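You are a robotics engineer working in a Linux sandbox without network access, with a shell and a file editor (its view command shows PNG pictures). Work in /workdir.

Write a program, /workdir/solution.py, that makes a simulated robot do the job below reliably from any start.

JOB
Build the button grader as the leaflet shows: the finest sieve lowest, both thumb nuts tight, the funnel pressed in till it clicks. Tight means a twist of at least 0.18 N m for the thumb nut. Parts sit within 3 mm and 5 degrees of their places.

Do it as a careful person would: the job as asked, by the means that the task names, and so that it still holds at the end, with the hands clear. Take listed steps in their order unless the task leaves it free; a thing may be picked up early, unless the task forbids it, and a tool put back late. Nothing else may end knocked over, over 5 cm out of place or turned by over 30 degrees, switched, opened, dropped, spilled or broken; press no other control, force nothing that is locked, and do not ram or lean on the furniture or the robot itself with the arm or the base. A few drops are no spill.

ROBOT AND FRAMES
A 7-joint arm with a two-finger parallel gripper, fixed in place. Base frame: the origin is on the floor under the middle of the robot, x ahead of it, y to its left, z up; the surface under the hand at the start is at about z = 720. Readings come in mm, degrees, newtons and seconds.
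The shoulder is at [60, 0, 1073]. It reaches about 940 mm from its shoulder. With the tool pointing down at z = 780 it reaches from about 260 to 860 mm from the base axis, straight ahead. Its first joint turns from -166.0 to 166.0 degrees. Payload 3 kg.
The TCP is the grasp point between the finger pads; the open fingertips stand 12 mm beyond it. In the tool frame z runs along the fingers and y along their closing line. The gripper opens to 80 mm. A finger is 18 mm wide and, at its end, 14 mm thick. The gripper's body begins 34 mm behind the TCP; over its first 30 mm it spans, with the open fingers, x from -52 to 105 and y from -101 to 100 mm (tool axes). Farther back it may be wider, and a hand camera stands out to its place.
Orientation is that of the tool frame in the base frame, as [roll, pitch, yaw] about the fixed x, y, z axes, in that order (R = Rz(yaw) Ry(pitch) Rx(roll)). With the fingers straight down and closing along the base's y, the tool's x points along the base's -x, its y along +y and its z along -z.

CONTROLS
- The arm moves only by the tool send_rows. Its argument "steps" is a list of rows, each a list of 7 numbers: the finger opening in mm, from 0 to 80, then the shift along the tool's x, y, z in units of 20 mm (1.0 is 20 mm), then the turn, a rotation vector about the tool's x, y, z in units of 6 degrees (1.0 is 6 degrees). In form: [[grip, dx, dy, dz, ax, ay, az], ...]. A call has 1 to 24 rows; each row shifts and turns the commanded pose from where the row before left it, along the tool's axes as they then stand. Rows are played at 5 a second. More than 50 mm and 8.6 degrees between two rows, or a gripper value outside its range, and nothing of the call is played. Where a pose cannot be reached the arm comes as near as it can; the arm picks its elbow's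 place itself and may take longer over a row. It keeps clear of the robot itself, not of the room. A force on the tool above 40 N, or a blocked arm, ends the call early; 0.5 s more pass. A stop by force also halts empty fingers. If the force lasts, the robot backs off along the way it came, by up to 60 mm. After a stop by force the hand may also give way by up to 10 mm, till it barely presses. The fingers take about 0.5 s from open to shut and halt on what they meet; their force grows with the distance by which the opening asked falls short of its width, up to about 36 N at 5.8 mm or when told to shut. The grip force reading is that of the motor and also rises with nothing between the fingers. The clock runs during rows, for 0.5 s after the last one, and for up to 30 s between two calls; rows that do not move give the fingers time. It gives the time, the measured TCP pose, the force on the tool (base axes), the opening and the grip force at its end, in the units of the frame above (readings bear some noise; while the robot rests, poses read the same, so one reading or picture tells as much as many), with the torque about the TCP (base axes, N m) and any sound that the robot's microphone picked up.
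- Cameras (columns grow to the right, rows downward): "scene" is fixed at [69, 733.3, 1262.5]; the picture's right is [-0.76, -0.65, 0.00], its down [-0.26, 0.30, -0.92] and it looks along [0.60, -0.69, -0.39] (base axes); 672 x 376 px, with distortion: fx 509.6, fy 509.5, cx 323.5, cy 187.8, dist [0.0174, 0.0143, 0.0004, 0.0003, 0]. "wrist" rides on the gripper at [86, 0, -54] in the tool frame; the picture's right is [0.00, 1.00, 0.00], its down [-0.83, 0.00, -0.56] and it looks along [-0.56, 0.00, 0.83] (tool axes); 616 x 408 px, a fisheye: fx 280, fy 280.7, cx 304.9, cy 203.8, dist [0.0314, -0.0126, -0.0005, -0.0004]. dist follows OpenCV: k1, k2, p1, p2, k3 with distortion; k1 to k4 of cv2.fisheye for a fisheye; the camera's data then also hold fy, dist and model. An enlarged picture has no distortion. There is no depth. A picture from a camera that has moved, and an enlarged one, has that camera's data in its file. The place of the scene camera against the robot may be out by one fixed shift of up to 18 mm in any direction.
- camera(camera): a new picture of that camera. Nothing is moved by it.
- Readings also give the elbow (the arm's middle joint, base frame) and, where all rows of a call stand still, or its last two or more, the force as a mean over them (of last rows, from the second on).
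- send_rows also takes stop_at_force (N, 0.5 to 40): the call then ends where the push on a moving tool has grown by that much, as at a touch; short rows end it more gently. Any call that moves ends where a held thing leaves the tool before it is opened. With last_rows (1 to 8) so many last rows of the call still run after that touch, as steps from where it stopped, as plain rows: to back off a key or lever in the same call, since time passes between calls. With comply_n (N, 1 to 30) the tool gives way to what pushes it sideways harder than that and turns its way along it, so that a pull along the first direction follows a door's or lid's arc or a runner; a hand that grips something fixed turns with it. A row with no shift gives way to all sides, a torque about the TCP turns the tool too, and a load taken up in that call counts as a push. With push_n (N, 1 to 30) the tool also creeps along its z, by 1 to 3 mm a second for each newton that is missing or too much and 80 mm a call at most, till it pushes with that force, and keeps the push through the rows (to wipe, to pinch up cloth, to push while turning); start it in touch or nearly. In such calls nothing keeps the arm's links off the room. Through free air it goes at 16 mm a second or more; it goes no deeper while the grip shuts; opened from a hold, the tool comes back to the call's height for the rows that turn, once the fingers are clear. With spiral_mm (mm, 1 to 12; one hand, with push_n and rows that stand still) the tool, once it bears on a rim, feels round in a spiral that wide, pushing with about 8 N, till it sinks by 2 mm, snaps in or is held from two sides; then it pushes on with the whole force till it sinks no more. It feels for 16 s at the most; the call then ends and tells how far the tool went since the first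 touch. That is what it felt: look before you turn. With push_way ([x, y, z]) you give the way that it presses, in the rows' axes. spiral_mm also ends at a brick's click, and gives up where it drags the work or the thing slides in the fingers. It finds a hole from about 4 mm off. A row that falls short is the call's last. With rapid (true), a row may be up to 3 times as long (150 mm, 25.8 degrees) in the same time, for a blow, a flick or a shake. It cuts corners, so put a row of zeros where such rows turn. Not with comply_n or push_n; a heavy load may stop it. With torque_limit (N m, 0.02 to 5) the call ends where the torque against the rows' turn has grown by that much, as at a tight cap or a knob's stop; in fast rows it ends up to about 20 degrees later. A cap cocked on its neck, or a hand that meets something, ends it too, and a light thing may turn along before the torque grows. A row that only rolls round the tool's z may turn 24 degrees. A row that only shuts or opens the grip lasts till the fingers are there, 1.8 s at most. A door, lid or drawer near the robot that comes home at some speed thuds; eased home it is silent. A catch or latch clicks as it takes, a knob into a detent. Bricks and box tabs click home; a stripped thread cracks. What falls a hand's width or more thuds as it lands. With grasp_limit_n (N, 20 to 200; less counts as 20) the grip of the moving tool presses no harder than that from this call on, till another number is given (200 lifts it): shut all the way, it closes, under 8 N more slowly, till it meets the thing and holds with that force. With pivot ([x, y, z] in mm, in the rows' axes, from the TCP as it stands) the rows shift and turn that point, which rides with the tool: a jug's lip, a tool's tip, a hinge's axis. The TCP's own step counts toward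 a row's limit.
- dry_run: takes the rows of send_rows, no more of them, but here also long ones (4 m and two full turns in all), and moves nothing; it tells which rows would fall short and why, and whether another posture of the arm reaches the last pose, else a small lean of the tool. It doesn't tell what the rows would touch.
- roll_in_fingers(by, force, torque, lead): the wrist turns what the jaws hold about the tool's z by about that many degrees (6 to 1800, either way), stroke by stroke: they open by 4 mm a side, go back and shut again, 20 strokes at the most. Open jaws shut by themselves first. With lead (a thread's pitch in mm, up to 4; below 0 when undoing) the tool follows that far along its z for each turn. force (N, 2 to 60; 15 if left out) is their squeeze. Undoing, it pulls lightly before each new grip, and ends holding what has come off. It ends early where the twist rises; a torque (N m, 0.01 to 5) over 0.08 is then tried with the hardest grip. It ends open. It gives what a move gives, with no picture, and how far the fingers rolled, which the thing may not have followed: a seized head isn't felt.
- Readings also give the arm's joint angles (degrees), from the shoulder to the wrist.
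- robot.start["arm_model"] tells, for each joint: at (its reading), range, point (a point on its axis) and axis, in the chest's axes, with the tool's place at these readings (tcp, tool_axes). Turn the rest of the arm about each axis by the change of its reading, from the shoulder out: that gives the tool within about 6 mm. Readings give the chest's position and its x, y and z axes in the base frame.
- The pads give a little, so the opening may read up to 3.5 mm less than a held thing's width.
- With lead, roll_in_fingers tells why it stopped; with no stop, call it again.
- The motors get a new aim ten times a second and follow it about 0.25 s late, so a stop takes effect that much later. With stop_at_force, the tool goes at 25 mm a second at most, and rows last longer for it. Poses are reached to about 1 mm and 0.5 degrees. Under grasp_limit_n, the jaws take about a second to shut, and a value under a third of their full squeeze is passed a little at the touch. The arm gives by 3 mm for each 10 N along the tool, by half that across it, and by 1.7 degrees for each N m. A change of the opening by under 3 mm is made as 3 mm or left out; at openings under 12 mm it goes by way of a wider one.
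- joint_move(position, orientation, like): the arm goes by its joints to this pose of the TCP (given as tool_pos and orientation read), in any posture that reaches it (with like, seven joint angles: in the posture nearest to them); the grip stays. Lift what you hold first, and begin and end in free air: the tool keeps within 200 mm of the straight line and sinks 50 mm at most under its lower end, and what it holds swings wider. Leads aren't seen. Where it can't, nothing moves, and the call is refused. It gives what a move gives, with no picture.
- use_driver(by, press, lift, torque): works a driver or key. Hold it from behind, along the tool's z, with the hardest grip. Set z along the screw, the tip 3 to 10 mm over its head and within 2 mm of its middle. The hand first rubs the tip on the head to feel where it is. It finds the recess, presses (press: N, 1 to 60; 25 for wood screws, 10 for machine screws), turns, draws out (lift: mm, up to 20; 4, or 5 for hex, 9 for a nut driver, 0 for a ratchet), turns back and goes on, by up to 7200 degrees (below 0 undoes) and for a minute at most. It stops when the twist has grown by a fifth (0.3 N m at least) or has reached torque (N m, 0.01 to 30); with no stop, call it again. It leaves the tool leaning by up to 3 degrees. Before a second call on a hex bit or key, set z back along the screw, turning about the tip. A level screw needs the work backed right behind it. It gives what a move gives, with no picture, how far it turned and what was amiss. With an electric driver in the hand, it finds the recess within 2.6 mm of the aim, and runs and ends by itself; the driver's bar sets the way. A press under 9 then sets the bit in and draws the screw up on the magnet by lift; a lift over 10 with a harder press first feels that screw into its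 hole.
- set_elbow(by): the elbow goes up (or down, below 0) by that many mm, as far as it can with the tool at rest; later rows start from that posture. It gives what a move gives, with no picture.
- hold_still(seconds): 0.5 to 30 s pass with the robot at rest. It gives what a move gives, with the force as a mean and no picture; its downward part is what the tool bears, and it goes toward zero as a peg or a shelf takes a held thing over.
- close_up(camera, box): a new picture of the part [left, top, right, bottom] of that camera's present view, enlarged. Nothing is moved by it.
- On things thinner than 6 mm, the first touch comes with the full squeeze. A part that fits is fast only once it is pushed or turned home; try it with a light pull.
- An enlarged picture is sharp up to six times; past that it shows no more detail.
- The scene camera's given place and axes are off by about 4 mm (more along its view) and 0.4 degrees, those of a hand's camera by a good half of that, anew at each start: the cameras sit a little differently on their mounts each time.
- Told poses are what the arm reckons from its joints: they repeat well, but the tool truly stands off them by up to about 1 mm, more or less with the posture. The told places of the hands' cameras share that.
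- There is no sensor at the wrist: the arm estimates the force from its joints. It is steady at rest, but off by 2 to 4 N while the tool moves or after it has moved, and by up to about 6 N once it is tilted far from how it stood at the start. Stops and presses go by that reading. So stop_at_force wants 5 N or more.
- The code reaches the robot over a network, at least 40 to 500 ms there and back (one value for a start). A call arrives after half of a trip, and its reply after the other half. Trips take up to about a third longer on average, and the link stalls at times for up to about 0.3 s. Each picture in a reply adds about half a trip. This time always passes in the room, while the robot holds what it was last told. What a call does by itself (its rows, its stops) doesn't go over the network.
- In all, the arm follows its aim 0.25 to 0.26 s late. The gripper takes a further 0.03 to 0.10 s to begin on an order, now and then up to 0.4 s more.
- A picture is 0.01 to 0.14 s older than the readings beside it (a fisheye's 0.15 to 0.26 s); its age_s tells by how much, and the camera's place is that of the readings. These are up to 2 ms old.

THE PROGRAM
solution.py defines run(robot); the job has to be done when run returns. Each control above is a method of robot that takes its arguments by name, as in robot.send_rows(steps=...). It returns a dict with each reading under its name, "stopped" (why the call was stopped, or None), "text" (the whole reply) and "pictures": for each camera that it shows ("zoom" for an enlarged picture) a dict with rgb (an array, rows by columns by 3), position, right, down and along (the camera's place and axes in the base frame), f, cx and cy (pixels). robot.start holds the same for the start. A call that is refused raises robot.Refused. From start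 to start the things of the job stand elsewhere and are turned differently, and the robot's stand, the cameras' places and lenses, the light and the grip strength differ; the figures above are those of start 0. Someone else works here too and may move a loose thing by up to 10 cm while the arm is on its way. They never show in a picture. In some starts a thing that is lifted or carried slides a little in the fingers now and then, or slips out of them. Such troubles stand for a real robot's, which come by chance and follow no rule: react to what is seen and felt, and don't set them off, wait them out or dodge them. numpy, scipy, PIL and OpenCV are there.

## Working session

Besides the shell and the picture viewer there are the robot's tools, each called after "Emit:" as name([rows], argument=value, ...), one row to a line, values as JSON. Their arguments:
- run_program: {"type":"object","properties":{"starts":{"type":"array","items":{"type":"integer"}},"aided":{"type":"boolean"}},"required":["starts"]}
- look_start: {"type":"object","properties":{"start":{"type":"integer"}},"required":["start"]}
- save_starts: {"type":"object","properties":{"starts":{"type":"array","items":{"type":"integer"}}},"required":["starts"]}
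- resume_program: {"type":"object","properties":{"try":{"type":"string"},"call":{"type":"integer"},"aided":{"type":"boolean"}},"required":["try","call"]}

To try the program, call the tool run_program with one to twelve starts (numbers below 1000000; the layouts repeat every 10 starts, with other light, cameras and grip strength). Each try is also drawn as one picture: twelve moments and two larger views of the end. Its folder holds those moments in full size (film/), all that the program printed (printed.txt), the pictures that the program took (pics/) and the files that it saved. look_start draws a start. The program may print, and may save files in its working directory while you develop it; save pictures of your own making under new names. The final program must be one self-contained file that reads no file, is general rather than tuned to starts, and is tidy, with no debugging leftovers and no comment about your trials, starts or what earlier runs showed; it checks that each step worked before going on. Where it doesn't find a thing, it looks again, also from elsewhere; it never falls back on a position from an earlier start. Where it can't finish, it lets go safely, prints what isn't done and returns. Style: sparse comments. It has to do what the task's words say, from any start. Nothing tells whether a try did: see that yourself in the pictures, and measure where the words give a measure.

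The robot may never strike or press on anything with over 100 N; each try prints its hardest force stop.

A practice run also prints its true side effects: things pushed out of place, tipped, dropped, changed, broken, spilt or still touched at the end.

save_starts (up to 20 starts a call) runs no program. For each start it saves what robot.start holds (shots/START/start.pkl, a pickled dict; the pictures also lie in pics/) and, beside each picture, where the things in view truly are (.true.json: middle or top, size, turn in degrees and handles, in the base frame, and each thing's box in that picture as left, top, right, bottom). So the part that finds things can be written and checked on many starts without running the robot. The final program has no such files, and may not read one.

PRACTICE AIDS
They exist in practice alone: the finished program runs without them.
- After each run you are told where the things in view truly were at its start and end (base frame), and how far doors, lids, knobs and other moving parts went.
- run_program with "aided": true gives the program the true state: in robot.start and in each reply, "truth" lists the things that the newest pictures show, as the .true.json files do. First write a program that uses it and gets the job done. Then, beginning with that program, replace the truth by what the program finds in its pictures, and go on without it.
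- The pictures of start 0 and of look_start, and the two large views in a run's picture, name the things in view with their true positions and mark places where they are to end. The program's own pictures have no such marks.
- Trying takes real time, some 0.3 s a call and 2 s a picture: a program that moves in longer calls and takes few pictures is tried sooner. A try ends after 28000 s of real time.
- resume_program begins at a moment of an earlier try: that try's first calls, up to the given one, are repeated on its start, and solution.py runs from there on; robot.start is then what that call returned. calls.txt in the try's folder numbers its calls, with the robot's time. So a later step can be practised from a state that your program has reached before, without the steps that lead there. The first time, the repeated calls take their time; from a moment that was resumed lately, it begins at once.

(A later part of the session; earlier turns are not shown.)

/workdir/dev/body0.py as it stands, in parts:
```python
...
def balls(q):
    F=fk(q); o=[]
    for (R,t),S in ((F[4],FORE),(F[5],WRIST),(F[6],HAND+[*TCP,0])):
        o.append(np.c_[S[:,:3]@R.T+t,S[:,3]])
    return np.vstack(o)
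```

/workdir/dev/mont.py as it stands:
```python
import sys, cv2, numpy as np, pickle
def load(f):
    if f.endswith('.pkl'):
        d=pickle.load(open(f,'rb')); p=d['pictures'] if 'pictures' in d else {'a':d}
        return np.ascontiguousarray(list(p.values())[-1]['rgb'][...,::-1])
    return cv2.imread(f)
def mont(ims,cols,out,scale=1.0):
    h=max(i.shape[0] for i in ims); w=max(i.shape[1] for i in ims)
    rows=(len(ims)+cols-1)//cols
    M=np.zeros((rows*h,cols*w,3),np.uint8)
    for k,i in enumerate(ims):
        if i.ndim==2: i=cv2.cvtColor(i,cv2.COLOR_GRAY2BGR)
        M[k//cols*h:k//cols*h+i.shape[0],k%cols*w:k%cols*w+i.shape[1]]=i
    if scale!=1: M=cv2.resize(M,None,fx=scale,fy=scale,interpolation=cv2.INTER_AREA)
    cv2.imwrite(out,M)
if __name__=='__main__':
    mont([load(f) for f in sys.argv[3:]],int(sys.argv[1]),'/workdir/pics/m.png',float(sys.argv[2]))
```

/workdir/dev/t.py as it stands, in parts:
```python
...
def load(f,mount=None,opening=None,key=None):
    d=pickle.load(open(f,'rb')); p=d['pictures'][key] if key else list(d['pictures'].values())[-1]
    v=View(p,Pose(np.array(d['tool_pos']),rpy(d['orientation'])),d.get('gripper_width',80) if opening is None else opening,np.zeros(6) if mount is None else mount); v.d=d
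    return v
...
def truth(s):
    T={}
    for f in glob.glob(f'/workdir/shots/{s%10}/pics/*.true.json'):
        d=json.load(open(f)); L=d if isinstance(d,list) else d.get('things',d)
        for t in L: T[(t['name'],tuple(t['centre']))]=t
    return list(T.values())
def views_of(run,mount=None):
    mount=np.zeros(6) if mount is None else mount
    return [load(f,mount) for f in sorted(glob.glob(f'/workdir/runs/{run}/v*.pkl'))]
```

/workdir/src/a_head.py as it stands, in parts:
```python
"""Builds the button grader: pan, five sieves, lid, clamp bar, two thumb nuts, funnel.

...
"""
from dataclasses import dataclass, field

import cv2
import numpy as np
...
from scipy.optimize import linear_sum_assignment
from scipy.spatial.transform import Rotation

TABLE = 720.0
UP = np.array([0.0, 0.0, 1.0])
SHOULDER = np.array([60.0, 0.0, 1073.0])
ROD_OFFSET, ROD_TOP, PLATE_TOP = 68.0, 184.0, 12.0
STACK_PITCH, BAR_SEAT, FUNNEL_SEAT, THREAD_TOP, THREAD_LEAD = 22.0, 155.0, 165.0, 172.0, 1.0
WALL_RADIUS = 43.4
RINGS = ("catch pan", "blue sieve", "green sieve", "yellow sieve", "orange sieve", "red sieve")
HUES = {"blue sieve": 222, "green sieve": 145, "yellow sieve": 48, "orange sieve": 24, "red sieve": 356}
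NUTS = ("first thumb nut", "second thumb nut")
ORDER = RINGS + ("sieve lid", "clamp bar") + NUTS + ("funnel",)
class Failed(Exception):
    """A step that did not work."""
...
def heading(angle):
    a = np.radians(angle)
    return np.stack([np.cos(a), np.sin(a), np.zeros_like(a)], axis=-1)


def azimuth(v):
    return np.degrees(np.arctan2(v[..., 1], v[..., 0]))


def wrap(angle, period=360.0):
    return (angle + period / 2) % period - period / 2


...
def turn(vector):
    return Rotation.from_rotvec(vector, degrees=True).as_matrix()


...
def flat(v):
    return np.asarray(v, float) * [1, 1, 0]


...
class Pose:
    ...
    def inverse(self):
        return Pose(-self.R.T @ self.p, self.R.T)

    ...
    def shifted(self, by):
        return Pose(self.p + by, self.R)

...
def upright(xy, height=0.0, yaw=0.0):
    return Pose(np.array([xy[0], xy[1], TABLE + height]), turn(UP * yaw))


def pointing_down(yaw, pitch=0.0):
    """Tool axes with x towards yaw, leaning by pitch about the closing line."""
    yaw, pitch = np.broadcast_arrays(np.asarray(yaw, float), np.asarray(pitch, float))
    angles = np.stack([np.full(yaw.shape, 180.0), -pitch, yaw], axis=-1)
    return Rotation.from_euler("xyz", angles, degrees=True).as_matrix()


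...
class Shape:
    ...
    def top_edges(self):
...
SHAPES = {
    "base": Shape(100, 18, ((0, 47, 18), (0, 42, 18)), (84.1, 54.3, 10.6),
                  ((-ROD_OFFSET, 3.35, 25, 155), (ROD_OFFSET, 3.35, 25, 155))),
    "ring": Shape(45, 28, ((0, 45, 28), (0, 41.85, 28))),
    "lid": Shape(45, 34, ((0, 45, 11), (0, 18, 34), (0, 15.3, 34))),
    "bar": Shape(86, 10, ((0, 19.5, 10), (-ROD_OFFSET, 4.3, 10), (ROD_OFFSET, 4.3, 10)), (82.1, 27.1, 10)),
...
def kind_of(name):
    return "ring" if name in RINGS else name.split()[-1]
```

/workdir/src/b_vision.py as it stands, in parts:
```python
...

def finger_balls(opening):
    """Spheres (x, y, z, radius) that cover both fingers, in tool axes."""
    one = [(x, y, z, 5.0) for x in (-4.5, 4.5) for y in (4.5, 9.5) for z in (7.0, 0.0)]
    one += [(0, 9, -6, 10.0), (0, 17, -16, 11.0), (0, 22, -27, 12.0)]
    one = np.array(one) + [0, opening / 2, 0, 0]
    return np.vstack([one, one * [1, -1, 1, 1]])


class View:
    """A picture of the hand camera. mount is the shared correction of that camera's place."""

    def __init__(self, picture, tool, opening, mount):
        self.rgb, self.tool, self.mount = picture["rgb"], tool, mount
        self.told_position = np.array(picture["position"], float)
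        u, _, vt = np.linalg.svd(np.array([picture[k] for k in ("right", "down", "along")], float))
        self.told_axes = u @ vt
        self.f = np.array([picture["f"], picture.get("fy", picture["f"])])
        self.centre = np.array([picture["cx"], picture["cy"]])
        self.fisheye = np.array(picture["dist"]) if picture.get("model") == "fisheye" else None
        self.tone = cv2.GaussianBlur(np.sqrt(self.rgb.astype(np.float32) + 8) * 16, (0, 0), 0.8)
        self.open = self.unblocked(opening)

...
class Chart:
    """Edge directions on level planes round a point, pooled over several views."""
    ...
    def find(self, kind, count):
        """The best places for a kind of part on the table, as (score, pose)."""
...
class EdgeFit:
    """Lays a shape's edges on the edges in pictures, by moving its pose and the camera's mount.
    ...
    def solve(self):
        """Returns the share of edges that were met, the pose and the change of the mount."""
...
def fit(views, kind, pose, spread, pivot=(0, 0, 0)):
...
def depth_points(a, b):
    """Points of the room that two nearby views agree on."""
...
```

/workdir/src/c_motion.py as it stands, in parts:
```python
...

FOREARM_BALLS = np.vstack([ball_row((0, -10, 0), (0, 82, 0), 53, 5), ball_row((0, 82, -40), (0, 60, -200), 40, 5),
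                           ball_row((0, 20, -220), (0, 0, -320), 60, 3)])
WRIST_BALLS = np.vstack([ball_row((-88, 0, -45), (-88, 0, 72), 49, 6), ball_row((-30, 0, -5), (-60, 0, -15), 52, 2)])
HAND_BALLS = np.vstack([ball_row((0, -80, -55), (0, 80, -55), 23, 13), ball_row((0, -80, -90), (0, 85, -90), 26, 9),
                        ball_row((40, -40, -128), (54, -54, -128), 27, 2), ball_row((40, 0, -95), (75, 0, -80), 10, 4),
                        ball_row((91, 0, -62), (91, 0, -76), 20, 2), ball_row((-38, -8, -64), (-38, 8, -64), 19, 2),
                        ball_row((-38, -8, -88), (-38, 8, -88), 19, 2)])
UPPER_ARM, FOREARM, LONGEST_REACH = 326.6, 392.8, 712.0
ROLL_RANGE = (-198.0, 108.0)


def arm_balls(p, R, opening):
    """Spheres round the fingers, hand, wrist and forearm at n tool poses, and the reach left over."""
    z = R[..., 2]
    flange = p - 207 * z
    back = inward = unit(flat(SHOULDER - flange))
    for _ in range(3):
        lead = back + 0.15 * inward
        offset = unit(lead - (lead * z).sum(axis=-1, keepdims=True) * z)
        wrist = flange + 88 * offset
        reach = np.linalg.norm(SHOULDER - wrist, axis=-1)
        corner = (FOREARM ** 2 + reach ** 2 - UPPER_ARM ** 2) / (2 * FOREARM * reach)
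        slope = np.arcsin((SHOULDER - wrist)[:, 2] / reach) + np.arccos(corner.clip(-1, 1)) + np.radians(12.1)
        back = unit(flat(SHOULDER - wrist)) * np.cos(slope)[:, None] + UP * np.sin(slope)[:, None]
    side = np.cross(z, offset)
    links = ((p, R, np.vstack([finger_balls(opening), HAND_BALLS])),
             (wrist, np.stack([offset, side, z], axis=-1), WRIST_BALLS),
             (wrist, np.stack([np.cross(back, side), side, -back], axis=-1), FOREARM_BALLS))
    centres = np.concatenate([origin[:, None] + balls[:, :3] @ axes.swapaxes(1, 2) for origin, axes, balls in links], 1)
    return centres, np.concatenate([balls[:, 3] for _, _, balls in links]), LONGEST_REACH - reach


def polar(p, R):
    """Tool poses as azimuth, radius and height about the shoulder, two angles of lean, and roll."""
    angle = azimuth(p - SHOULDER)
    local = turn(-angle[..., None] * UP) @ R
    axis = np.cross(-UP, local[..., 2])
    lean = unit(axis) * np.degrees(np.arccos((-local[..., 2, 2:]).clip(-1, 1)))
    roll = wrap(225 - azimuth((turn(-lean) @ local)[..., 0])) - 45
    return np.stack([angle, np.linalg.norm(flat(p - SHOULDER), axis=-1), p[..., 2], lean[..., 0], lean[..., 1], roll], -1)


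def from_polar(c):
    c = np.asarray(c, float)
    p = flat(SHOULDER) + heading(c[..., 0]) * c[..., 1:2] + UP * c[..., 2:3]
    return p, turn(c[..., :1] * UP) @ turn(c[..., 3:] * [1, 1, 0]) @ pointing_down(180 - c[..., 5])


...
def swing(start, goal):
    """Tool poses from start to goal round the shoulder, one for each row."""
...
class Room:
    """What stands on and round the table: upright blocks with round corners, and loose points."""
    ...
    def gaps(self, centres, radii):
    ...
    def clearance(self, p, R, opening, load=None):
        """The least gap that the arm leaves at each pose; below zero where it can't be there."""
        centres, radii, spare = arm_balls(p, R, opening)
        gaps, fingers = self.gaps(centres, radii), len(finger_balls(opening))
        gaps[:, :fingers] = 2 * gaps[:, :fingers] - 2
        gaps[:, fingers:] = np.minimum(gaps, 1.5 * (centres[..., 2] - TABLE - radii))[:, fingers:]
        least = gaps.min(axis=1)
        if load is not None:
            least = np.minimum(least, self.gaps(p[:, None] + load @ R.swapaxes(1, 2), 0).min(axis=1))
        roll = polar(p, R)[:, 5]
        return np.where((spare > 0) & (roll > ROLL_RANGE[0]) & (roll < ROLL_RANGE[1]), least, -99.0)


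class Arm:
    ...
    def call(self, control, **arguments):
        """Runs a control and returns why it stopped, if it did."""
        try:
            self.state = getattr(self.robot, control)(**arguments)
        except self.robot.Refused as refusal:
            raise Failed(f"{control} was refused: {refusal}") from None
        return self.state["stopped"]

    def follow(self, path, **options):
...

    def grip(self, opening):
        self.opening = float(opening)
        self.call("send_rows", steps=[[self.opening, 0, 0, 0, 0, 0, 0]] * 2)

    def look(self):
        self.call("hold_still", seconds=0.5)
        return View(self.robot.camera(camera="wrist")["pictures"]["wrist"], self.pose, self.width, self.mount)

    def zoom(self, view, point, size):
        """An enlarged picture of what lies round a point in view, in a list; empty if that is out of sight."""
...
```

View /workdir/pics/m.png

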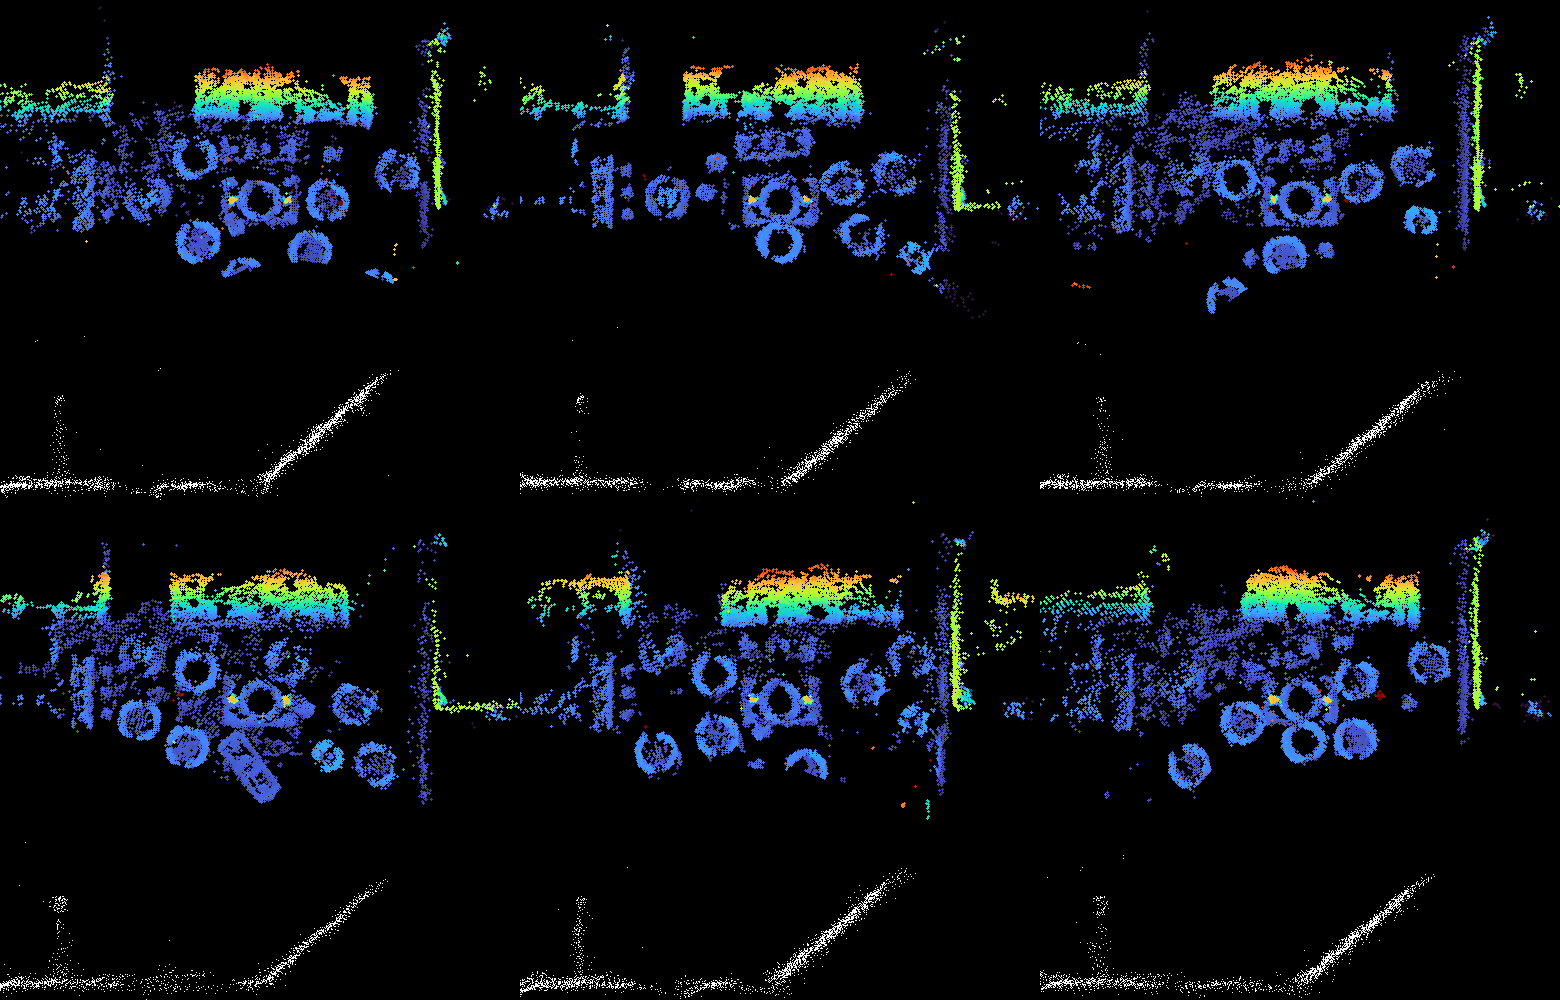

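```bash
cd /workdir; python - <<'E'
s=open('src/a_head.py').read()
s=s.replace("from dataclasses import dataclass, field\n","from dataclasses import dataclass, field\nfrom itertools import product\n")
s=s.replace("from scipy.spatial.transform import Rotation","from scipy.spatial import Delaunay, cKDTree\nfrom scipy.spatial.transform import Rotation")
open('src/a_head.py','w').write(s)
s=open('src/c_motion.py').read()
s=s.replace('''    def grip(self, opening):''','''    def move_joints(self, place, like):
        """Goes by the joints to a polar pose, elbow up; False where the arm finds no way."""
        p, R = from_polar(place)
        angles = Rotation.from_matrix(R).as_euler("xyz", degrees=True)
        try:
            self.call("joint_move", position=p.tolist(), orientation=angles.tolist(),
                      like=[float(a) for a in (place[0], like[0], 0, like[1], 0, like[2], place[5])])
        except Failed:
            return False
        return True

    def straighten(self):
        """Brings the elbow over the line from shoulder to hand, as arm_balls takes it to be."""
        joints = self.state["joint angles"]
        if abs(joints[2]) > 7 and not self.move_joints(polar(self.pose.p, self.pose.R), joints[1::2]):
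            self.call("set_elbow", by=100)

    def leave_start(self, place):
        if self.move_joints(place, (0, 115, 65)):
            return
        here = polar(self.pose.p, self.pose.R)
        if here[0] > MAST_AZIMUTH - 30:
            # The forearm lies behind the pedestal's mast: back off, fold up and pass inside it.
            for angle, radius, z in ((max(here[0], MAST_AZIMUTH + 3), 540, here[2]), (174, 500, 1180),
                                     (176, 300, 1350), (176, 110, 1450)):
                self.follow([Pose(*pose) for pose in zip(*swing(self.pose, Pose(*from_polar([angle, radius, z, 0, 0, 90]))))])
                for _ in range(2):
                    self.call("set_elbow", by=200)
            self.move_joints([min(place[0], 80), 110, 1450, 0, 0, 90], (-45, 95, 130))
            self.move_joints(place, (0, 115, 65))

    def grip(self, opening):''')
s=s.replace("ROLL_RANGE = (-198.0, 108.0)\n","ROLL_RANGE, MAST_AZIMUTH = (-200.0, 110.0), 143.0\n")
open('src/c_motion.py','w').write(s)
E
cat > src/d_bench.py <<'E'


# ---------------------------------------------------------------- what is where

FOOTPRINTS = {  # half sides, corner radius, top
    "base": (((84.1, 54.3), 0, PLATE_TOP), ((0, 0), 47, 18)),
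    "ring": (((0, 0), 45, 28),),
    "lid": (((0, 0), 45, 11), ((0, 0), 18, 34)),
    "bar": (((82, 27), 0, 10),),
    "nut": (((0, 0), 13.3, 14),),
    "funnel": (((0, 0), 29, 43),),
}


def ring_colour(views, pose):
    """Hue and saturation of a ring's wall, against the table beside it."""
    circle = heading(np.arange(0.0, 360, 10))
    wall = np.vstack([circle * WALL_RADIUS + UP * z for z in (12, 18, 24)])
    own, table = (np.median(np.vstack([view.colours(pose.points(points)) for view in views]), axis=0) + 1
                  for points in (wall, np.vstack([circle * 62, circle * 75])))
    balanced = own / table
    return cv2.cvtColor(np.float32([[balanced / balanced.max()]]), cv2.COLOR_RGB2HSV)[0, 0, :2]


def colour_misfit(name, hue, saturation):
    if name not in HUES:
        return 100 * max(0, saturation - 0.15)
    return abs(wrap(hue - HUES[name])) + 150 * max(0, 0.45 - saturation)


class Bench:
    """The table with the base, the loose parts and the parts already seated."""

    def __init__(self, arm):
        self.arm, self.base, self.cloud, self.hull = arm, None, None, None
        self.loose, self.seated = {}, {}

    def seat(self, name):
        if name in NUTS:
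            return self.base @ Pose(np.array([ROD_OFFSET * (2 * NUTS.index(name) - 1), 0, FUNNEL_SEAT]))
        height = {"clamp bar": BAR_SEAT, "funnel": FUNNEL_SEAT}.get(name, PLATE_TOP + STACK_PITCH * ORDER.index(name))
        return self.base.shifted(UP * height)

    def room(self, things):
        """The room with the base, the surroundings and these parts, given by name and pose."""
        blocks = [(pose, *block) for name, pose in [("base", self.base), *things.items()]
                  for block in FOOTPRINTS[kind_of(name)]]
        rods = [(self.base @ Pose(np.array([x, 0, 0])), (0, 0), 3.4, ROD_TOP) for x in (-ROD_OFFSET, ROD_OFFSET)]
        return Room(blocks + rods, self.cloud)

    def room_now(self, without=None):
        return self.room({name: pose for name, pose in {**self.loose, **self.seated}.items() if name != without})

    def room_then(self, name):
        """The room as it will be when it is this part's turn."""
        turn_of = ORDER.index
        later = {other: pose for other, pose in self.loose.items() if turn_of(other) > turn_of(name)}
        return self.room({**later, **{other: self.seat(other) for other in ORDER[:turn_of(name)]}})

    def travel(self, goal, load=None, tolerance=3.0):
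        room = self.room_now() if self.base else Room([])
        room.blocks.append((upright((0, 0)), (2000, 2000), 0, 45 if self.base else 290))
        self.arm.travel(goal, room, load, tolerance)

    def look_from(self, angle, radius, z, roll=0):
        self.travel(Pose(*from_polar([angle, radius, z, 0, 0, roll])))
        return self.arm.look()

    def find_base(self):
        """Sweeps the room, beginning where the fixed camera aims."""
        scene = self.arm.robot.start["pictures"]["scene"]
        eye, along = np.array(scene["position"]), np.array(scene["along"])
        aim = azimuth(eye + along * (TABLE - eye[2]) / along[2] - SHOULDER)
        for swept in (0, -35, 35, -70, 70, -110, 110):
            angle = float(np.clip(aim + swept, -110, 85))
            if swept == 0:
                self.arm.leave_start([angle - 12, 560, 1090, 0, 0, 0])
            views = [self.look_from(angle + side, 560, 1090) for side in (-12, 12)]
            places = Chart(views, SHOULDER + 650 * heading(angle), 480, 1.5).find("base", 3)
            fits = [(rough + score, pose) for rough, place in places
                    for score, pose in [fit(views, "base", place, (2, 2, 2, 0, 0, 1.5))]]
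            score, pose = max(fits, key=lambda item: item[0])
            if score > 0.8 and self.measure_base(upright(pose.p, 0, pose.yaw), views):
                return views
        raise Failed("the base is nowhere to be seen")

    def measure_base(self, guess, views):
        """Looks at the base from three sides, which also tells how the camera sits on the hand."""
        self.base, close = guess, []
        angle, radius = polar(guess.p, pointing_down(0))[:2]
        for roll in (0, 90, -90):
            p, R = from_polar([angle, min(radius - 20, 740), 975, 0, 0, roll])
            self.travel(Pose(p + 50 * R[:, 0], R))
            view = self.arm.look()
            close += [view, *self.arm.zoom(view, guess.p + UP * 40, 260)]
        score, pose, mount = EdgeFit(close, SHAPES["base"], guess, (3, 3, 0, 0, 0, 1.5),
                                     mount_spread=(2, 2, 2, 0.3, 0.3, 0.3)).solve()
        if score < 0.45:
            self.base = None
            return False
        self.base = pose
        self.arm.mount += mount
        views += [view for view in close if view.fisheye is not None]
        return True

    def survey(self):
        views = self.find_base()
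        angle = azimuth(self.base.p - SHOULDER)
        pairs = [[self.look_from(min(angle + side, 100) + step, 600, 1050) for step in (-2.5, 2.5)] for side in (-24, 0, 24)]
        self.search(views + sum(pairs, []))
        self.hull = Delaunay([pose.p[:2] for pose in [self.base, *self.loose.values()]])
        self.map_surroundings([depth_points(*pair) for pair in pairs])

    def map_surroundings(self, clouds):
        """Keeps what two pairs of views saw standing clear of the table, other than the kit."""
        points = np.vstack([cloud[cKDTree(np.vstack(clouds[:i] + clouds[i + 1:])).query(cloud)[0] < 15]
                            for i, cloud in enumerate(clouds)])
        _, cell, counts = np.unique(points[:, :2] // 14, axis=0, return_inverse=True, return_counts=True)
        tops = np.array([np.median(points[cell.ravel() == i], axis=0) for i in np.flatnonzero(counts >= 2)])
        tops = tops[(tops[:, 2] > TABLE + 22) & (self.room_now().gaps(flat(tops), 0) > 18)]
        columns = [top - UP * drop for top in tops for drop in np.arange(0, top[2] - TABLE, 12)]
        self.cloud = cKDTree(columns) if columns else None

    def search(self, views=()):
        """Finds the parts that are not yet seated, looking from more places while one is missing."""
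        angle, views = azimuth(self.base.p - SHOULDER), list(views)
        wanted = [name for name in ORDER if name not in self.seated]
        rounds = [[(side, 600, 1050, 0) for side in (-24, 0, 24)] + [(10, 470, 1070, 0), (-10, 470, 1070, 0)],
                  [(-40, 500, 1070, 0), (-12, 700, 1010, -80), (0, 740, 1010, -175), (12, 700, 1010, 80), (40, 500, 1070, 0)]]
        for stations in ([[]] if views else []) + rounds:
            views += [self.look_from(min(angle + side, 105), *rest) for side, *rest in stations]
            self.loose = self.identify(views, wanted)
            if len(self.loose) == len(wanted):
                return

    def identify(self, views, wanted):
        chart, found = Chart(views, self.base.p, 540, 1.25), {}

        def sightings(kind, count, least):
            return [pose for score, pose in chart.find(kind, count) if score > least
                    and self.room({**found, **self.seated}).gaps(pose.p, 0) > 5]

        for kind in ("lid", "bar", "funnel"):
            names = [name for name in wanted if kind_of(name) == kind]
            found.update(zip(names, sightings(kind, 2, 0.52) if names else ()))
        names = [name for name in wanted if name in RINGS]
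        rings = sightings("ring", len(names) + 2, 0.55)[:len(names)] if names else []
        if rings:
            colours = [ring_colour(views, pose) for pose in rings]
            misfit = np.array([[colour_misfit(name, *colour) for colour in colours] for name in names])
            found.update((names[i], rings[j]) for i, j in zip(*linear_sum_assignment(misfit ** 2)) if misfit[i, j] < 30)
        found.update(zip([name for name in wanted if name in NUTS], sightings("nut", 5, 0.6)))
        return found
E
cat > src/e_plan.py <<'E'


# ---------------------------------------------------------------- choosing grips

@dataclass
class Handling:
    opening: float          # of the fingers on their way in and out
    width: float            # that they read while they hold the part
    height: float           # of the TCP over the part's underside
    play: tuple             # how far the part may shift and turn in the fingers
    offsets: tuple = ((0, 0),)
    pitches: tuple = (0,)


HANDLING = {
    "ring": Handling(18, 5.5, 21, (2.5, 1, 3, 3, 5, 0), ((0, WALL_RADIUS), (0, -WALL_RADIUS))),
    "lid": Handling(50, 35.6, 27, (2.5, 0.7, 3, 1, 5, 0), pitches=(0, -12, 12, -24, 24)),
    "bar": Handling(64, 53.1, 14, (3, 0.7, 2, 1.5, 4, 1), tuple((x, 0) for x in range(-60, 61, 15)), tuple(range(-30, 31, 10))),
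    "nut": Handling(35, 25, 15, (2, 0.5, 2, 0.5, 4, 0), pitches=(0, -10, 10, -20, 20, -30, 30)),
    "funnel": Handling(70, 57.1, 38, (2.5, 0.7, 3, 1, 5, 0), pitches=(0, -10, 10, -20, 20, -30, 30)),
}
ENOUGH_ROOM, AMPLE_ROOM = 5.0, 18.0


@dataclass
class Grip:
    """The tool's pose in the part's frame as it takes hold, and once the fingers have squared the part."""
    taking: Pose
    holding: Pose
    cost: float
    seats: bool             # whether the part can be seated without another grip


def grips(kind):
    handling, pad, options = HANDLING[kind], np.array([0, 0, 7.0]), []
    for (x, y), pitch, lean in product(handling.offsets, handling.pitches, (0, 7, 14) if kind == "ring" else (0,)):
        pitched, leant = turn([0, pitch, 0]), turn([-lean * np.sign(y), 0, 0])
        dip = 9 * np.sin(np.radians(abs(pitch))) + 5 * np.cos(np.radians(pitch)) - 5
        square = Pose(np.array([x, y, handling.height + dip]), pointing_down(0))
        holding = square @ Pose(pad - pitched @ pad, pitched)
        options.append(Grip(holding @ Pose(np.zeros(3), leant), holding, 0.15 * abs(pitch) + 0.5 * lean + 0.06 * abs(x),
                            kind == "lid" or (pitch == 0 and abs(x) < 20)))
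    return options


def underside(kind, holding):
    """Points of a held part's underside, in tool axes."""
    outline = flat(SHAPES[kind].top_edges()[0][::4])
    return holding.inverse().points(np.vstack([outline, 0.6 * outline[::2], np.zeros(3)]))


def rate(room, kind, places, tools, step=10.0):
    """Rates each tool pose, given in the part's frame, at each place and each turn that leaves the part alike.

    Returns the best turn's room to spare, and the part's yaw for it, by place and tool pose.
    """
    yaws = np.arange(0, 360, 180.0 if kind == "bar" else step)
    turned = np.array([place.R for place in places])[:, None] @ turn(yaws[:, None] * UP)
    p = np.array([place.p for place in places])[:, None, None] + np.einsum("ayij,tj->atyi", turned, [t.p for t in tools])
    R = turned[:, None] @ np.array([t.R for t in tools])[None, :, None]
    p, R, shape = p.reshape(-1, 3), R.reshape(-1, 3, 3), p.shape[:3]
    spare = np.minimum(room.clearance(p, R, HANDLING[kind].opening), AMPLE_ROOM)
    spare = (spare - abs(polar(p, R)[:, 5] - 20) / 150).reshape(shape)
    return spare.max(axis=2), yaws[spare.argmax(axis=2)]


def best_turn(room, kind, place, tool):
    spare, yaw = rate(room, kind, [place], [tool], step=5.0)
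    return spare[0, 0], place @ Pose(np.zeros(3), turn(UP * yaw[0, 0]))


def choose_grip(bench, name, room, to_seat):
    """The room to spare and the best grip for taking a part from where it lies."""
    kind = kind_of(name)
    options = [grip for grip in grips(kind) if grip.seats or not to_seat]
    spare = rate(room, kind, [bench.loose[name]], [grip.taking for grip in options])[0][0]
    if to_seat:
        spare = np.minimum(spare, rate(bench.room({}), kind, [bench.seat(name)], [grip.holding for grip in options])[0][0])
    best = np.argmax(spare + np.minimum(spare - ENOUGH_ROOM, 0) - [grip.cost for grip in options])
    return spare[best], options[best]


def choose_spot(bench, name, holding, shunned=()):
    """A free place on the table where the held part can be set down and later be taken squarely."""
    kind, now = kind_of(name), bench.room_now(without=name)
    now.blocks += [(pose, (0, 0), 30, 30) for pose in shunned]
    grid = np.stack(np.meshgrid(*map(np.arange, bench.hull.min_bound, bench.hull.max_bound, (24, 24))), -1).reshape(-1, 2)
    spots = [upright(xy, 0, yaw) for xy in grid[bench.hull.find_simplex(grid) >= 0]
             for yaw in (range(0, 180, 30) if kind == "bar" else (0,))]
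    outline = underside(kind, Pose(np.zeros(3)))
    free = now.gaps(np.array([spot.points(outline) for spot in spots]), 0).min(axis=1).clip(0, 45)
    chosen = np.argsort(-free)[:250]
    spots, free = [spots[i] for i in chosen], free[chosen]
    square = min(grips(kind), key=lambda grip: grip.cost).taking
    spare = np.minimum(rate(now, kind, spots, [holding], 30.0)[0], rate(bench.room_then(name), kind, spots, [square], 30.0)[0])
    way = np.array([np.linalg.norm(spot.p - bench.arm.pose.p) for spot in spots])
    return spots[np.argmax(np.minimum(spare[:, 0], 2 * free - 6) + 0.2 * free - 0.01 * way)]
E
cd dev; cat > t4.py <<'E'
from t import *
class A: pass
def bench(s):
    b,m=pickle.load(open(f'cal{s}.pkl','rb')); V=views_of(f'012_start{s}',m)
    B=Bench(A()); B.base=b; W=[v for v in V if v.fisheye is not None]
    if os.path.exists(f'b{s}.pkl'): B.loose,cl=pickle.load(open(f'b{s}.pkl','rb'))
    else:
        B.loose=B.identify(W,ORDER); cl=[depth_points(V[i],V[i+1]) for i in (8,10,12)]; pickle.dump((B.loose,cl),open(f'b{s}.pkl','wb'))
        T=truth(s)
        print(s,[(n[:3],ring_colour(W,p).round(2).tolist()) for n,p in B.loose.items() if n in RINGS], [n for n in ORDER if n not in B.loose or min(np.linalg.norm(np.array(t['centre'][:2])-B.loose[n].p[:2]) for t in T if t['name'] in n)>8])
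    B.hull=Delaunay([p.p[:2] for p in [B.base,*B.loose.values()]]); B.map_surroundings(cl)
    return B
if __name__=='__main__':
  for s in (0,1,2,3,4,5,6,9):
    B=bench(s); t0=time.time(); o=f'{s} cloud {B.cloud.n}: '
    for n in ORDER:
        sp,g=choose_grip(B,n,B.room_then(n),True); o+=f' {n[:3]} {sp:.0f}/{g.cost:.0f}'
        if sp<ENOUGH_ROOM:
            sp,g=choose_grip(B,n,B.room_now(n),False); B.arm.pose=B.loose[n]; spot=choose_spot(B,n,g.holding)
            o+=f'[{sp:.0f} x{g.holding.p[0]:.0f} p{g.holding.tilt:.0f} ->{spot.p[:2].round()}]'
    print(o,round(time.time()-t0,1))
E
python t4.py
```

```text
0 [('cat', [159.50999450683594, 0.09000000357627869]), ('blu', [219.5500030517578, 0.6899999976158142]), ('gre', [147.9199981689453, 0.6700000166893005]), ('yel', [46.58000183105469, 0.8999999761581421]), ('ora', [28.510000228881836, 0.8299999833106995]), ('red', [357.30999755859375, 0.7300000190734863])] []
0 cloud 2385:  cat 4/0[18 x0 p0 ->[773. 288.]] blu 17/0 gre 17/0 yel 17/0 ora 17/0 red 18/0 sie 18/0 cla -23/1[4 x29 p10 ->[ 605. -192.]] fir -12/0[10 x0 p0 ->[701. 288.]] sec -1/0[18 x-1 p10 ->[ 797. -120.]] fun 18/0 6.7
1 [('cat', [298.9200134277344, 0.029999999329447746]), ('blu', [221.1300048828125, 0.699999988079071]), ('gre', [146.36000061035156, 0.6899999976158142]), ('yel', [47.15999984741211, 0.8299999833106995]), ('ora', [28.610000610351562, 0.8600000143051147]), ('red', [355.05999755859375, 0.7099999785423279])] []
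1 cloud 2290:  cat 4/0[18 x0 p0 ->[ 508. -218.]] blu 18/0 gre 18/0 yel 18/4 ora 18/0 red 18/4 sie 18/0 cla -6/1[8 x-64 p30 ->[556.  46.]] fir 18/0 sec 18/0 fun 18/0 2.3
2 [('cat', [177.0, 0.03999999910593033]), ('blu', [218.85000610351562, 0.7099999785423279]), ('gre', [149.41000366210938, 0.699999988079071]), ('yel', [46.25, 0.8700000047683716]), ('ora', [19.459999084472656, 0.7900000214576721]), ('red', [357.3599853515625, 0.75])] []
2 cloud 2567:  cat 4/0[18 x0 p0 ->[733. 321.]] blu 17/0 gre 17/0 yel 17/0 ora 17/0 red 18/0 sie 18/4 cla -17/1[7 x-58 p20 ->[469. 249.]] fir 18/0 sec -18/0[6 x1 p10 ->[541.  33.]] fun -19/0[18 x-2 p20 ->[637. -15.]] 7.3
3 [('cat', [184.47000122070312, 0.07000000029802322]), ('blu', [220.00999450683594, 0.6499999761581421]), ('gre', [147.4600067138672, 0.7099999785423279]), ('yel', [45.790000915527344, 0.8600000143051147]), ('ora', [27.639999389648438, 0.8100000023841858]), ('red', [356.32000732421875, 0.7300000190734863])] []
3 cloud 2475:  cat 4/0[18 x0 p0 ->[660. 285.]] blu 17/0 gre 17/0 yel 17/0 ora 17/0 red 18/0 sie 18/2 cla -13/1[9 x-1 p10 ->[636. 333.]] fir 18/0 sec 18/0 fun 18/0 2.2
4 [('cat', [156.11000061035156, 0.03999999910593033]), ('blu', [218.27999877929688, 0.6600000262260437]), ('gre', [144.72000122070312, 0.6399999856948853]), ('yel', [46.599998474121094, 0.8899999856948853]), ('ora', [29.1299991607666, 0.75]), ('red', [356.3599853515625, 0.75])] []
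4 cloud 1806:  cat 4/0[18 x0 p0 ->[209. 670.]] blu -17/4[-17 x0 p0 ->[449. 526.]] gre 18/0 yel 18/0 ora 18/0 red 15/4 sie 18/0 cla 17/0 fir -20/0[8 x-1 p10 ->[473. 526.]] sec -99/0[16 x-2 p20 ->[185. 622.]] fun 18/0 5.4
5 [('cat', [214.00999450683594, 0.029999999329447746]), ('blu', [218.2899932861328, 0.6700000166893005]), ('gre', [146.47000122070312, 0.6899999976158142]), ('yel', [46.279998779296875, 0.9100000262260437]), ('ora', [28.170000076293945, 0.8600000143051147]), ('red', [355.4700012207031, 0.7900000214576721])] []
5 cloud 2281:  cat 4/0[18 x0 p0 ->[515. 439.]] blu 18/0 gre 18/0 yel 18/0 ora 18/0 red 18/0 sie 18/0 cla -99/0[-5 x30 p0 ->[419. 511.]] fir 18/0 sec 18/0 fun 18/0 1.9
6 [('cat', [296.489990234375, 0.009999999776482582]), ('blu', [218.7100067138672, 0.7099999785423279]), ('gre', [147.3800048828125, 0.6700000166893005]), ('yel', [51.209999084472656, 0.8299999833106995]), ('ora', [20.5, 0.7300000190734863]), ('red', [355.8399963378906, 0.6899999976158142])] []
6 cloud 2941:  cat 4/0[18 x0 p0 ->[458. 581.]] blu 18/0 gre 18/0 yel 18/4 ora 18/0 red 18/0 sie 18/2 cla -99/0[-99 x0 p0 ->[626. 221.]] fir 18/0 sec -9/0[17 x0 p0 ->[362. 581.]] fun 18/0 4.3
9 [('cat', [341.3299865722656, 0.03999999910593033]), ('blu', [219.5, 0.6800000071525574]), ('gre', [146.6699981689453, 0.7099999785423279]), ('yel', [45.27000045776367, 0.8899999856948853]), ('ora', [25.809999465942383, 0.8600000143051147]), ('red', [356.5199890136719, 0.7599999904632568])] []
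9 cloud 1887:  cat 4/0[18 x0 p0 ->[543. 218.]] blu 17/0 gre 17/0 yel 17/0 ora 17/0 red 18/0 sie 18/4 cla -26/0[6 x-31 p10 ->[495. 266.]] fir 18/0 sec -99/0[3 x3 p30 ->[807. -22.]] fun 18/0 3.8
```

```bash
cd /workdir; python - <<'E'
s=open('src/d_bench.py').read()
s=s.replace('''(((84.1, 54.3), 0, PLATE_TOP), ((0, 0), 47, 18)),''','''(((84.1, 54.3), 0, PLATE_TOP),),''')
open('src/d_bench.py','w').write(s)
s=open('src/c_motion.py').read()
s=s.replace("326.6, 392.8, 712.0","326.6, 392.8, 715.5")
open('src/c_motion.py','w').write(s)
E
cd dev; cat > t5.py <<'E'
from t4 import *
B6=bench(6)
def synth(s,bxy,yaw):
    B=Bench(A()); B.base=upright(bxy,0,yaw)
    L=B6.base.inverse().points(B6.cloud.data); B.cloud=cKDTree(B.base.points(L))
    k=0
    for t in truth(s):
        n=t['name']
        if n=='thumb nut': n=NUTS[k]; k+=1
        if n in ORDER: B.loose[n]=upright(t['centre'],0,t['yaw'])
    B.hull=Delaunay([p.p[:2] for p in [B.base,*B.loose.values()]])
    return B
ALL={s:bench(s) for s in (0,1,2,3,4,5,6,9)}; ALL[7]=synth(7,(626,357),135); ALL[8]=synth(8,(290,645),180)
if __name__=='__main__':
  for s in range(10):
    B=ALL[s]; room=B.room_now('clamp bar'); o=f'{s} r={np.linalg.norm(flat(B.loose["clamp bar"].p-SHOULDER)):.0f}'
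    for leans in ((0,),(-3,3),(-6,6)):
        G=list(product(range(-72,73,8),range(-40,41,5),leans)); pad=np.array([0,0,7.]); T=[]
        for x,pitch,lean in G:
            P=turn([0,pitch,0]); dip=9*np.sin(np.radians(abs(pitch)))+5*np.cos(np.radians(pitch))-5+45*np.sin(np.radians(abs(lean)))
            T.append(Pose(np.array([x,0,14+dip]),turn([lean,0,0])@pointing_down(0))@Pose(pad-P@pad,P))
        sp,y=rate(room,'bar',[B.loose['clamp bar']],T); i=sp[0].argmax(); o+=f' | {sp[0,i]:.0f} {G[i]} y{y[0,i]:.0f}'
    print(o)
E
python t5.py
```

```text
0 r=769 | 8 (40, 15, 0) y0 | 10 (40, 10, 3) y0 | 12 (-72, 25, 6) y180
1 r=761 | 9 (64, -25, 0) y0 | 14 (72, -20, -3) y0 | 17 (64, -25, -6) y0
2 r=725 | 11 (-72, -20, 0) y180 | 9 (-64, -15, -3) y180 | 8 (72, -10, 6) y0
3 r=776 | 10 (-16, 40, 0) y0 | 15 (56, 0, -3) y180 | 16 (-64, 35, -6) y0
4 r=565 | 17 (-72, 15, 0) y180 | 17 (-72, -25, -3) y180 | 17 (-72, -25, -6) y180
5 r=792 | 1 (-72, 35, 0) y180 | 9 (16, 15, -3) y0 | 12 (24, 20, -6) y0
6 r=788 | -4 (8, 20, 0) y180 | 0 (-16, -5, 3) y180 | 5 (-64, 25, -6) y0
7 r=783 | 18 (48, -15, 0) y180 | 18 (40, -25, 3) y180 | 18 (40, -25, 6) y180
8 r=800 | -8 (56, -10, 0) y180 | 2 (-8, 35, 3) y0 | 9 (16, 15, -6) y180
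9 r=780 | 10 (72, -20, 0) y0 | 11 (72, -30, -3) y0 | 11 (-32, 35, -6) y0
```

```bash
cd /workdir; python - <<'E'
s=open('src/b_vision.py').read()
a=s.index("def finger_balls(opening):"); b=s.index("class View:")
s=s[:a]+'''def finger_balls(opening):
    """Spheres (x, y, z, radius) that cover both fingers, in tool axes."""
    one = [(x, y, z, 5.0) for x in (-4.5, 4.5) for y in (4.5, 9.5) for z in (7.0, 0.0)]
    one += [(0, 9, -6, 10.0), (0, 17, -16, 11.0), (0, 22, -27, 12.0)]
    one = np.array(one) + np.multiply.outer(opening, [[0, 0.5, 0, 0]])
    return np.concatenate([one, one * [1, -1, 1, 1]], axis=-2)


'''+s[b:]
open('src/b_vision.py','w').write(s)
s=open('src/c_motion.py').read()
a=s.index("    links = ((p, R, np.vstack"); b=s.index("def polar(")
s=s[:a]+'''    links = ((p, R, finger_balls(opening + 0 * reach)), (p, R, HAND_BALLS[None]),
             (wrist, np.stack([offset, side, z], axis=-1), WRIST_BALLS[None]),
             (wrist, np.stack([np.cross(back, side), side, -back], axis=-1), FOREARM_BALLS[None]))
    centres = [origin[:, None] + balls[..., :3] @ axes.swapaxes(1, 2) for origin, axes, balls in links]
    return np.hstack(centres), np.hstack([balls[0, :, 3] for _, _, balls in links]), LONGEST_REACH - reach


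'''+s[b:]
s=s.replace("len(finger_balls(opening))","len(finger_balls(0))").replace("(0, 82, 0), 53, 5)","(0, 82, 0), 51.5, 6)")
open('src/c_motion.py','w').write(s)
s=open('src/e_plan.py').read()
a=s.index("@dataclass\nclass Handling"); b=s.index("def underside(")
s=s[:a]+'''@dataclass
class Handling:
    opening: float          # of the fingers on their way in and out
    width: float            # that they read while they hold the part
    height: float           # of the TCP over the part's underside
    play: tuple             # how far the part may shift and turn in the fingers
    pitches: range          # of the tool about its closing line
    leans: tuple = (0,)     # of the tool across it; the part tips as the fingers shut
    walls: tuple = (0,)     # places of the TCP along the closing line
    offsets: range = (0,)   # and across it
    slides: tuple = (0,)    # of the part on the table as the fingers shut


HANDLING = {
    "ring": Handling(18, 5.5, 21, (2.5, 1, 3, 3, 5, 0), range(-30, 31, 15), (0, 7, 14), (WALL_RADIUS, -WALL_RADIUS)),
    "lid": Handling(50, 35.6, 27, (2.5, 0.7, 3, 1, 5, 0), range(-30, 31, 10)),
    "bar": Handling(62, 53.1, 13.8, (3, 0.7, 2, 1.5, 4, 1), range(-35, 36, 7), (0, -4, 4), (0,), range(-72, 73, 12), (0, -9, 9)),
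    "nut": Handling(35, 25, 15, (2, 0.5, 2, 0.5, 4, 0), range(-35, 36, 7)),
    "funnel": Handling(70, 57.1, 38, (2.5, 0.7, 3, 1, 5, 0), range(-35, 36, 7)),
}
ENOUGH_ROOM, AMPLE_ROOM = 7.0, 18.0


@dataclass
class Grip:
    """The tool's pose in the part's frame as it takes hold, and once the fingers have squared the part."""
    taking: Pose
    holding: Pose
    opening: float
    cost: float
    seats: bool             # whether the part can be seated without another grip


@cache
def grips(kind):
    h, pad, options = HANDLING[kind], np.array([0, 0, 7.0]), []
    for pitch, lean, y, x, slide in product(h.pitches, h.leans, h.walls, h.offsets, h.slides):
        pitched, opening = turn([0, pitch, 0]), h.opening + 2 * abs(slide)
        dip = 9 * np.sin(np.radians(abs(pitch))) + 5 * np.cos(np.radians(pitch)) - 5
        holding = Pose(np.array([x, y, h.height + dip]), pointing_down(0)) @ Pose(pad - pitched @ pad, pitched)
        rise = 0 if y else (opening / 2 + 9) * np.sin(np.radians(abs(lean)))
        taking = Pose(holding.p + [0, slide, rise], turn([-lean if y > 0 else lean, 0, 0]) @ holding.R)
        cost = 0.1 * abs(pitch) + 0.5 * abs(lean) + 0.04 * abs(x) + 0.15 * abs(slide)
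        options.append(Grip(taking, holding, opening, cost, kind == "lid" or (pitch == 0 and abs(x) < 20)))
    return options


'''+s[b:]
s=s.replace("def rate(room, kind, places, tools, step=10.0):","def rate(room, kind, places, tools, openings=None, step=10.0):")
s=s.replace("    spare = np.minimum(room.clearance(p, R, HANDLING[kind].opening), AMPLE_ROOM)\n",
"    openings = np.broadcast_to(np.reshape(openings or HANDLING[kind].opening, (-1, 1)), shape).ravel()\n    spare = np.minimum(room.clearance(p, R, openings), AMPLE_ROOM)\n")
s=s.replace('''def best_turn(room, kind, place, tool):
    spare, yaw = rate(room, kind, [place], [tool], step=5.0)''','''def best_turn(room, kind, place, tool, opening=None):
    spare, yaw = rate(room, kind, [place], [tool], opening, step=5.0)''')
s=s.replace("[grip.taking for grip in options])[0][0]","[grip.taking for grip in options],\n                 [grip.opening for grip in options])[0][0]")
s=s.replace("[holding], 30.0)","[holding], step=30.0)").replace("[square], 30.0)","[square], step=30.0)")
open('src/e_plan.py','w').write(s)
s=open('src/a_head.py').read()
s=s.replace("from itertools import","from functools import cache\nfrom itertools import")
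open('src/a_head.py','w').write(s)
E
cd dev; cat > t6.py <<'E'
from t5 import *
for s in range(10):
    B=ALL[s]; t0=time.time(); o=f'{s}: '
    for n in ORDER:
        sp,g=choose_grip(B,n,B.room_then(n),True)
        if sp<15 or g.cost>0: o+=f' {n[:3]} {sp:.0f}/{g.cost:.0f}'
        if sp<ENOUGH_ROOM:
            sp,g=choose_grip(B,n,B.room_now(n),False); B.arm.pose=B.loose[n]; spot=choose_spot(B,n,g.holding)
            o+=f'[{sp:.0f} {g.taking.p.round()} p{g.holding.tilt:.0f} l{np.degrees(np.arcsin(g.taking.R[2,1])):.0f} ->{spot.p[:2].round()}]'
    print(o,round(time.time()-t0,1))
E
python t6.py
```

```text
0:  cla -9/4[11 [35.  9. 18.] p7 l-4 ->[ 605. -192.]] fir -12/0[12 [ 1. -0. 16.] p7 l0 ->[701. 288.]] sec 1/0[18 [-1. -0. 16.] p7 l0 ->[ 797. -120.]] 6.1
1:  yel 18/4 red 18/4 cla -4/4[14 [-13.   9.  18.] p7 l4 ->[580. -50.]] 1.5
2:  sie 18/2 cla -9/4[13 [-69.  -0.  16.] p21 l0 ->[469. 249.]] sec -18/0[6 [ 1. -0. 16.] p7 l0 ->[541.  33.]] fun -19/0[18 [-2. -0. 40.] p14 l0 ->[637. -15.]] 5.8
3:  sie 18/1 cla -6/2[15 [38. -0. 18.] p14 l4 ->[612. 333.]] 1.8
4:  blu -15/4[-6 [ 3. 43. 24.] p30 l7 ->[449. 502.]] red 15/4 fir -20/0[10 [-1. -0. 16.] p7 l0 ->[473. 526.]] sec -99/0[17 [-2. -0. 17.] p14 l0 ->[185. 622.]] 4.8
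5:  cla -24/4[10 [10. -0. 18.] p14 l4 ->[419. 511.]] 1.6
6:  yel 18/4 sie 18/1 cla -10/4[9 [-63.   9.  20.] p28 l4 ->[602. 221.]] sec -9/0[17 [ 0.  0. 15.] p0 l0 ->[362. 581.]] 2.6
7:  red 9/7 cla 0/4[18 [72.  0. 14.] p0 l0 ->[581. 543.]] fir -99/0[18 [ 2. -0. 17.] p14 l0 ->[557. 615.]] 2.5
8:  red 15/0 cla -26/2[9 [45.  9. 20.] p21 l4 ->[519. 504.]] 1.7
9:  sie 18/2 cla -25/2[8 [-14.  -0.  16.] p14 l0 ->[495. 266.]] sec 8/0 1.9
```

```bash
cd /workdir/dev; cat > t7.py <<'E'
from t5 import *
import sol
B=ALL[4]; n='blue sieve'; print(B.loose[n].p,B.base.p)
for lean in (0,7,14,21,28,35):
    HANDLING['ring'].pitches=range(-60,61,5); HANDLING['ring'].leans=(lean,); grips.cache_clear(); G=grips('ring')
    sp,y=rate(B.room_now(n),'ring',[B.loose[n]],[g.taking for g in G],step=4.); o=f'{lean}:'
    for i in np.argsort(-sp[0])[:4]:
        T=B.loose[n]@Pose(np.zeros(3),turn(UP*y[0,i]))@G[i].taking
        o+=f' | {sp[0,i]:.0f} p{np.degrees(np.arcsin(G[i].holding.R[2,0])):.0f} {T.p[:2].round()} {polar(T.p,T.R)[3:].round()}'
    print(o)
E
python t7.py
```

```text
[459.09 743.25 720.  ] [389.72 645.13 720.  ]
0: | -1 p40 [416. 752.] [   5.  -40. -187.] | -2 p45 [415. 746.] [  12.  -43. -195.] | -2 p-10 [424. 718.] [  9.  -5. -61.] | -7 p50 [415. 746.] [  13.  -48. -195.]
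7: | 4 p40 [416. 746.] [   5.  -40. -198.] | -2 p45 [415. 746.] [   7.  -45. -198.] | -5 p35 [416. 747.] [   3.  -35. -198.] | -6 p-30 [501. 732.] [ 17. -26. -19.]
14: | 1 p30 [500. 729.] [  21.  -25. -193.] | 0 p35 [501. 732.] [  24.  -29. -197.] | -0 p-30 [500. 729.] [ 21. -25. -13.] | -1 p40 [501. 731.] [  25.  -33. -196.]
21: | -1 p-20 [495. 719.] [ 21. -20.   3.] | -3 p20 [495. 719.] [  21.  -20. -177.] | -3 p-25 [497. 722.] [ 22. -24.  -0.] | -4 p-15 [492. 715.] [ 19. -18.  10.]
28: | 0 p-20 [492. 715.] [ 24. -24.  12.] | -0 p-15 [490. 713.] [ 24. -20.  15.] | -2 p-10 [488. 711.] [ 24. -17.  17.] | -2 p-25 [493. 717.] [ 25. -27.   9.]
35: | -3 p-10 [488. 711.] [ 31. -19.  18.] | -3 p-5 [484. 708.] [ 30. -19.  25.] | -4 p-15 [488. 711.] [ 29. -24.  20.] | -4 p0 [482. 706.] [ 31. -16.  27.]
```

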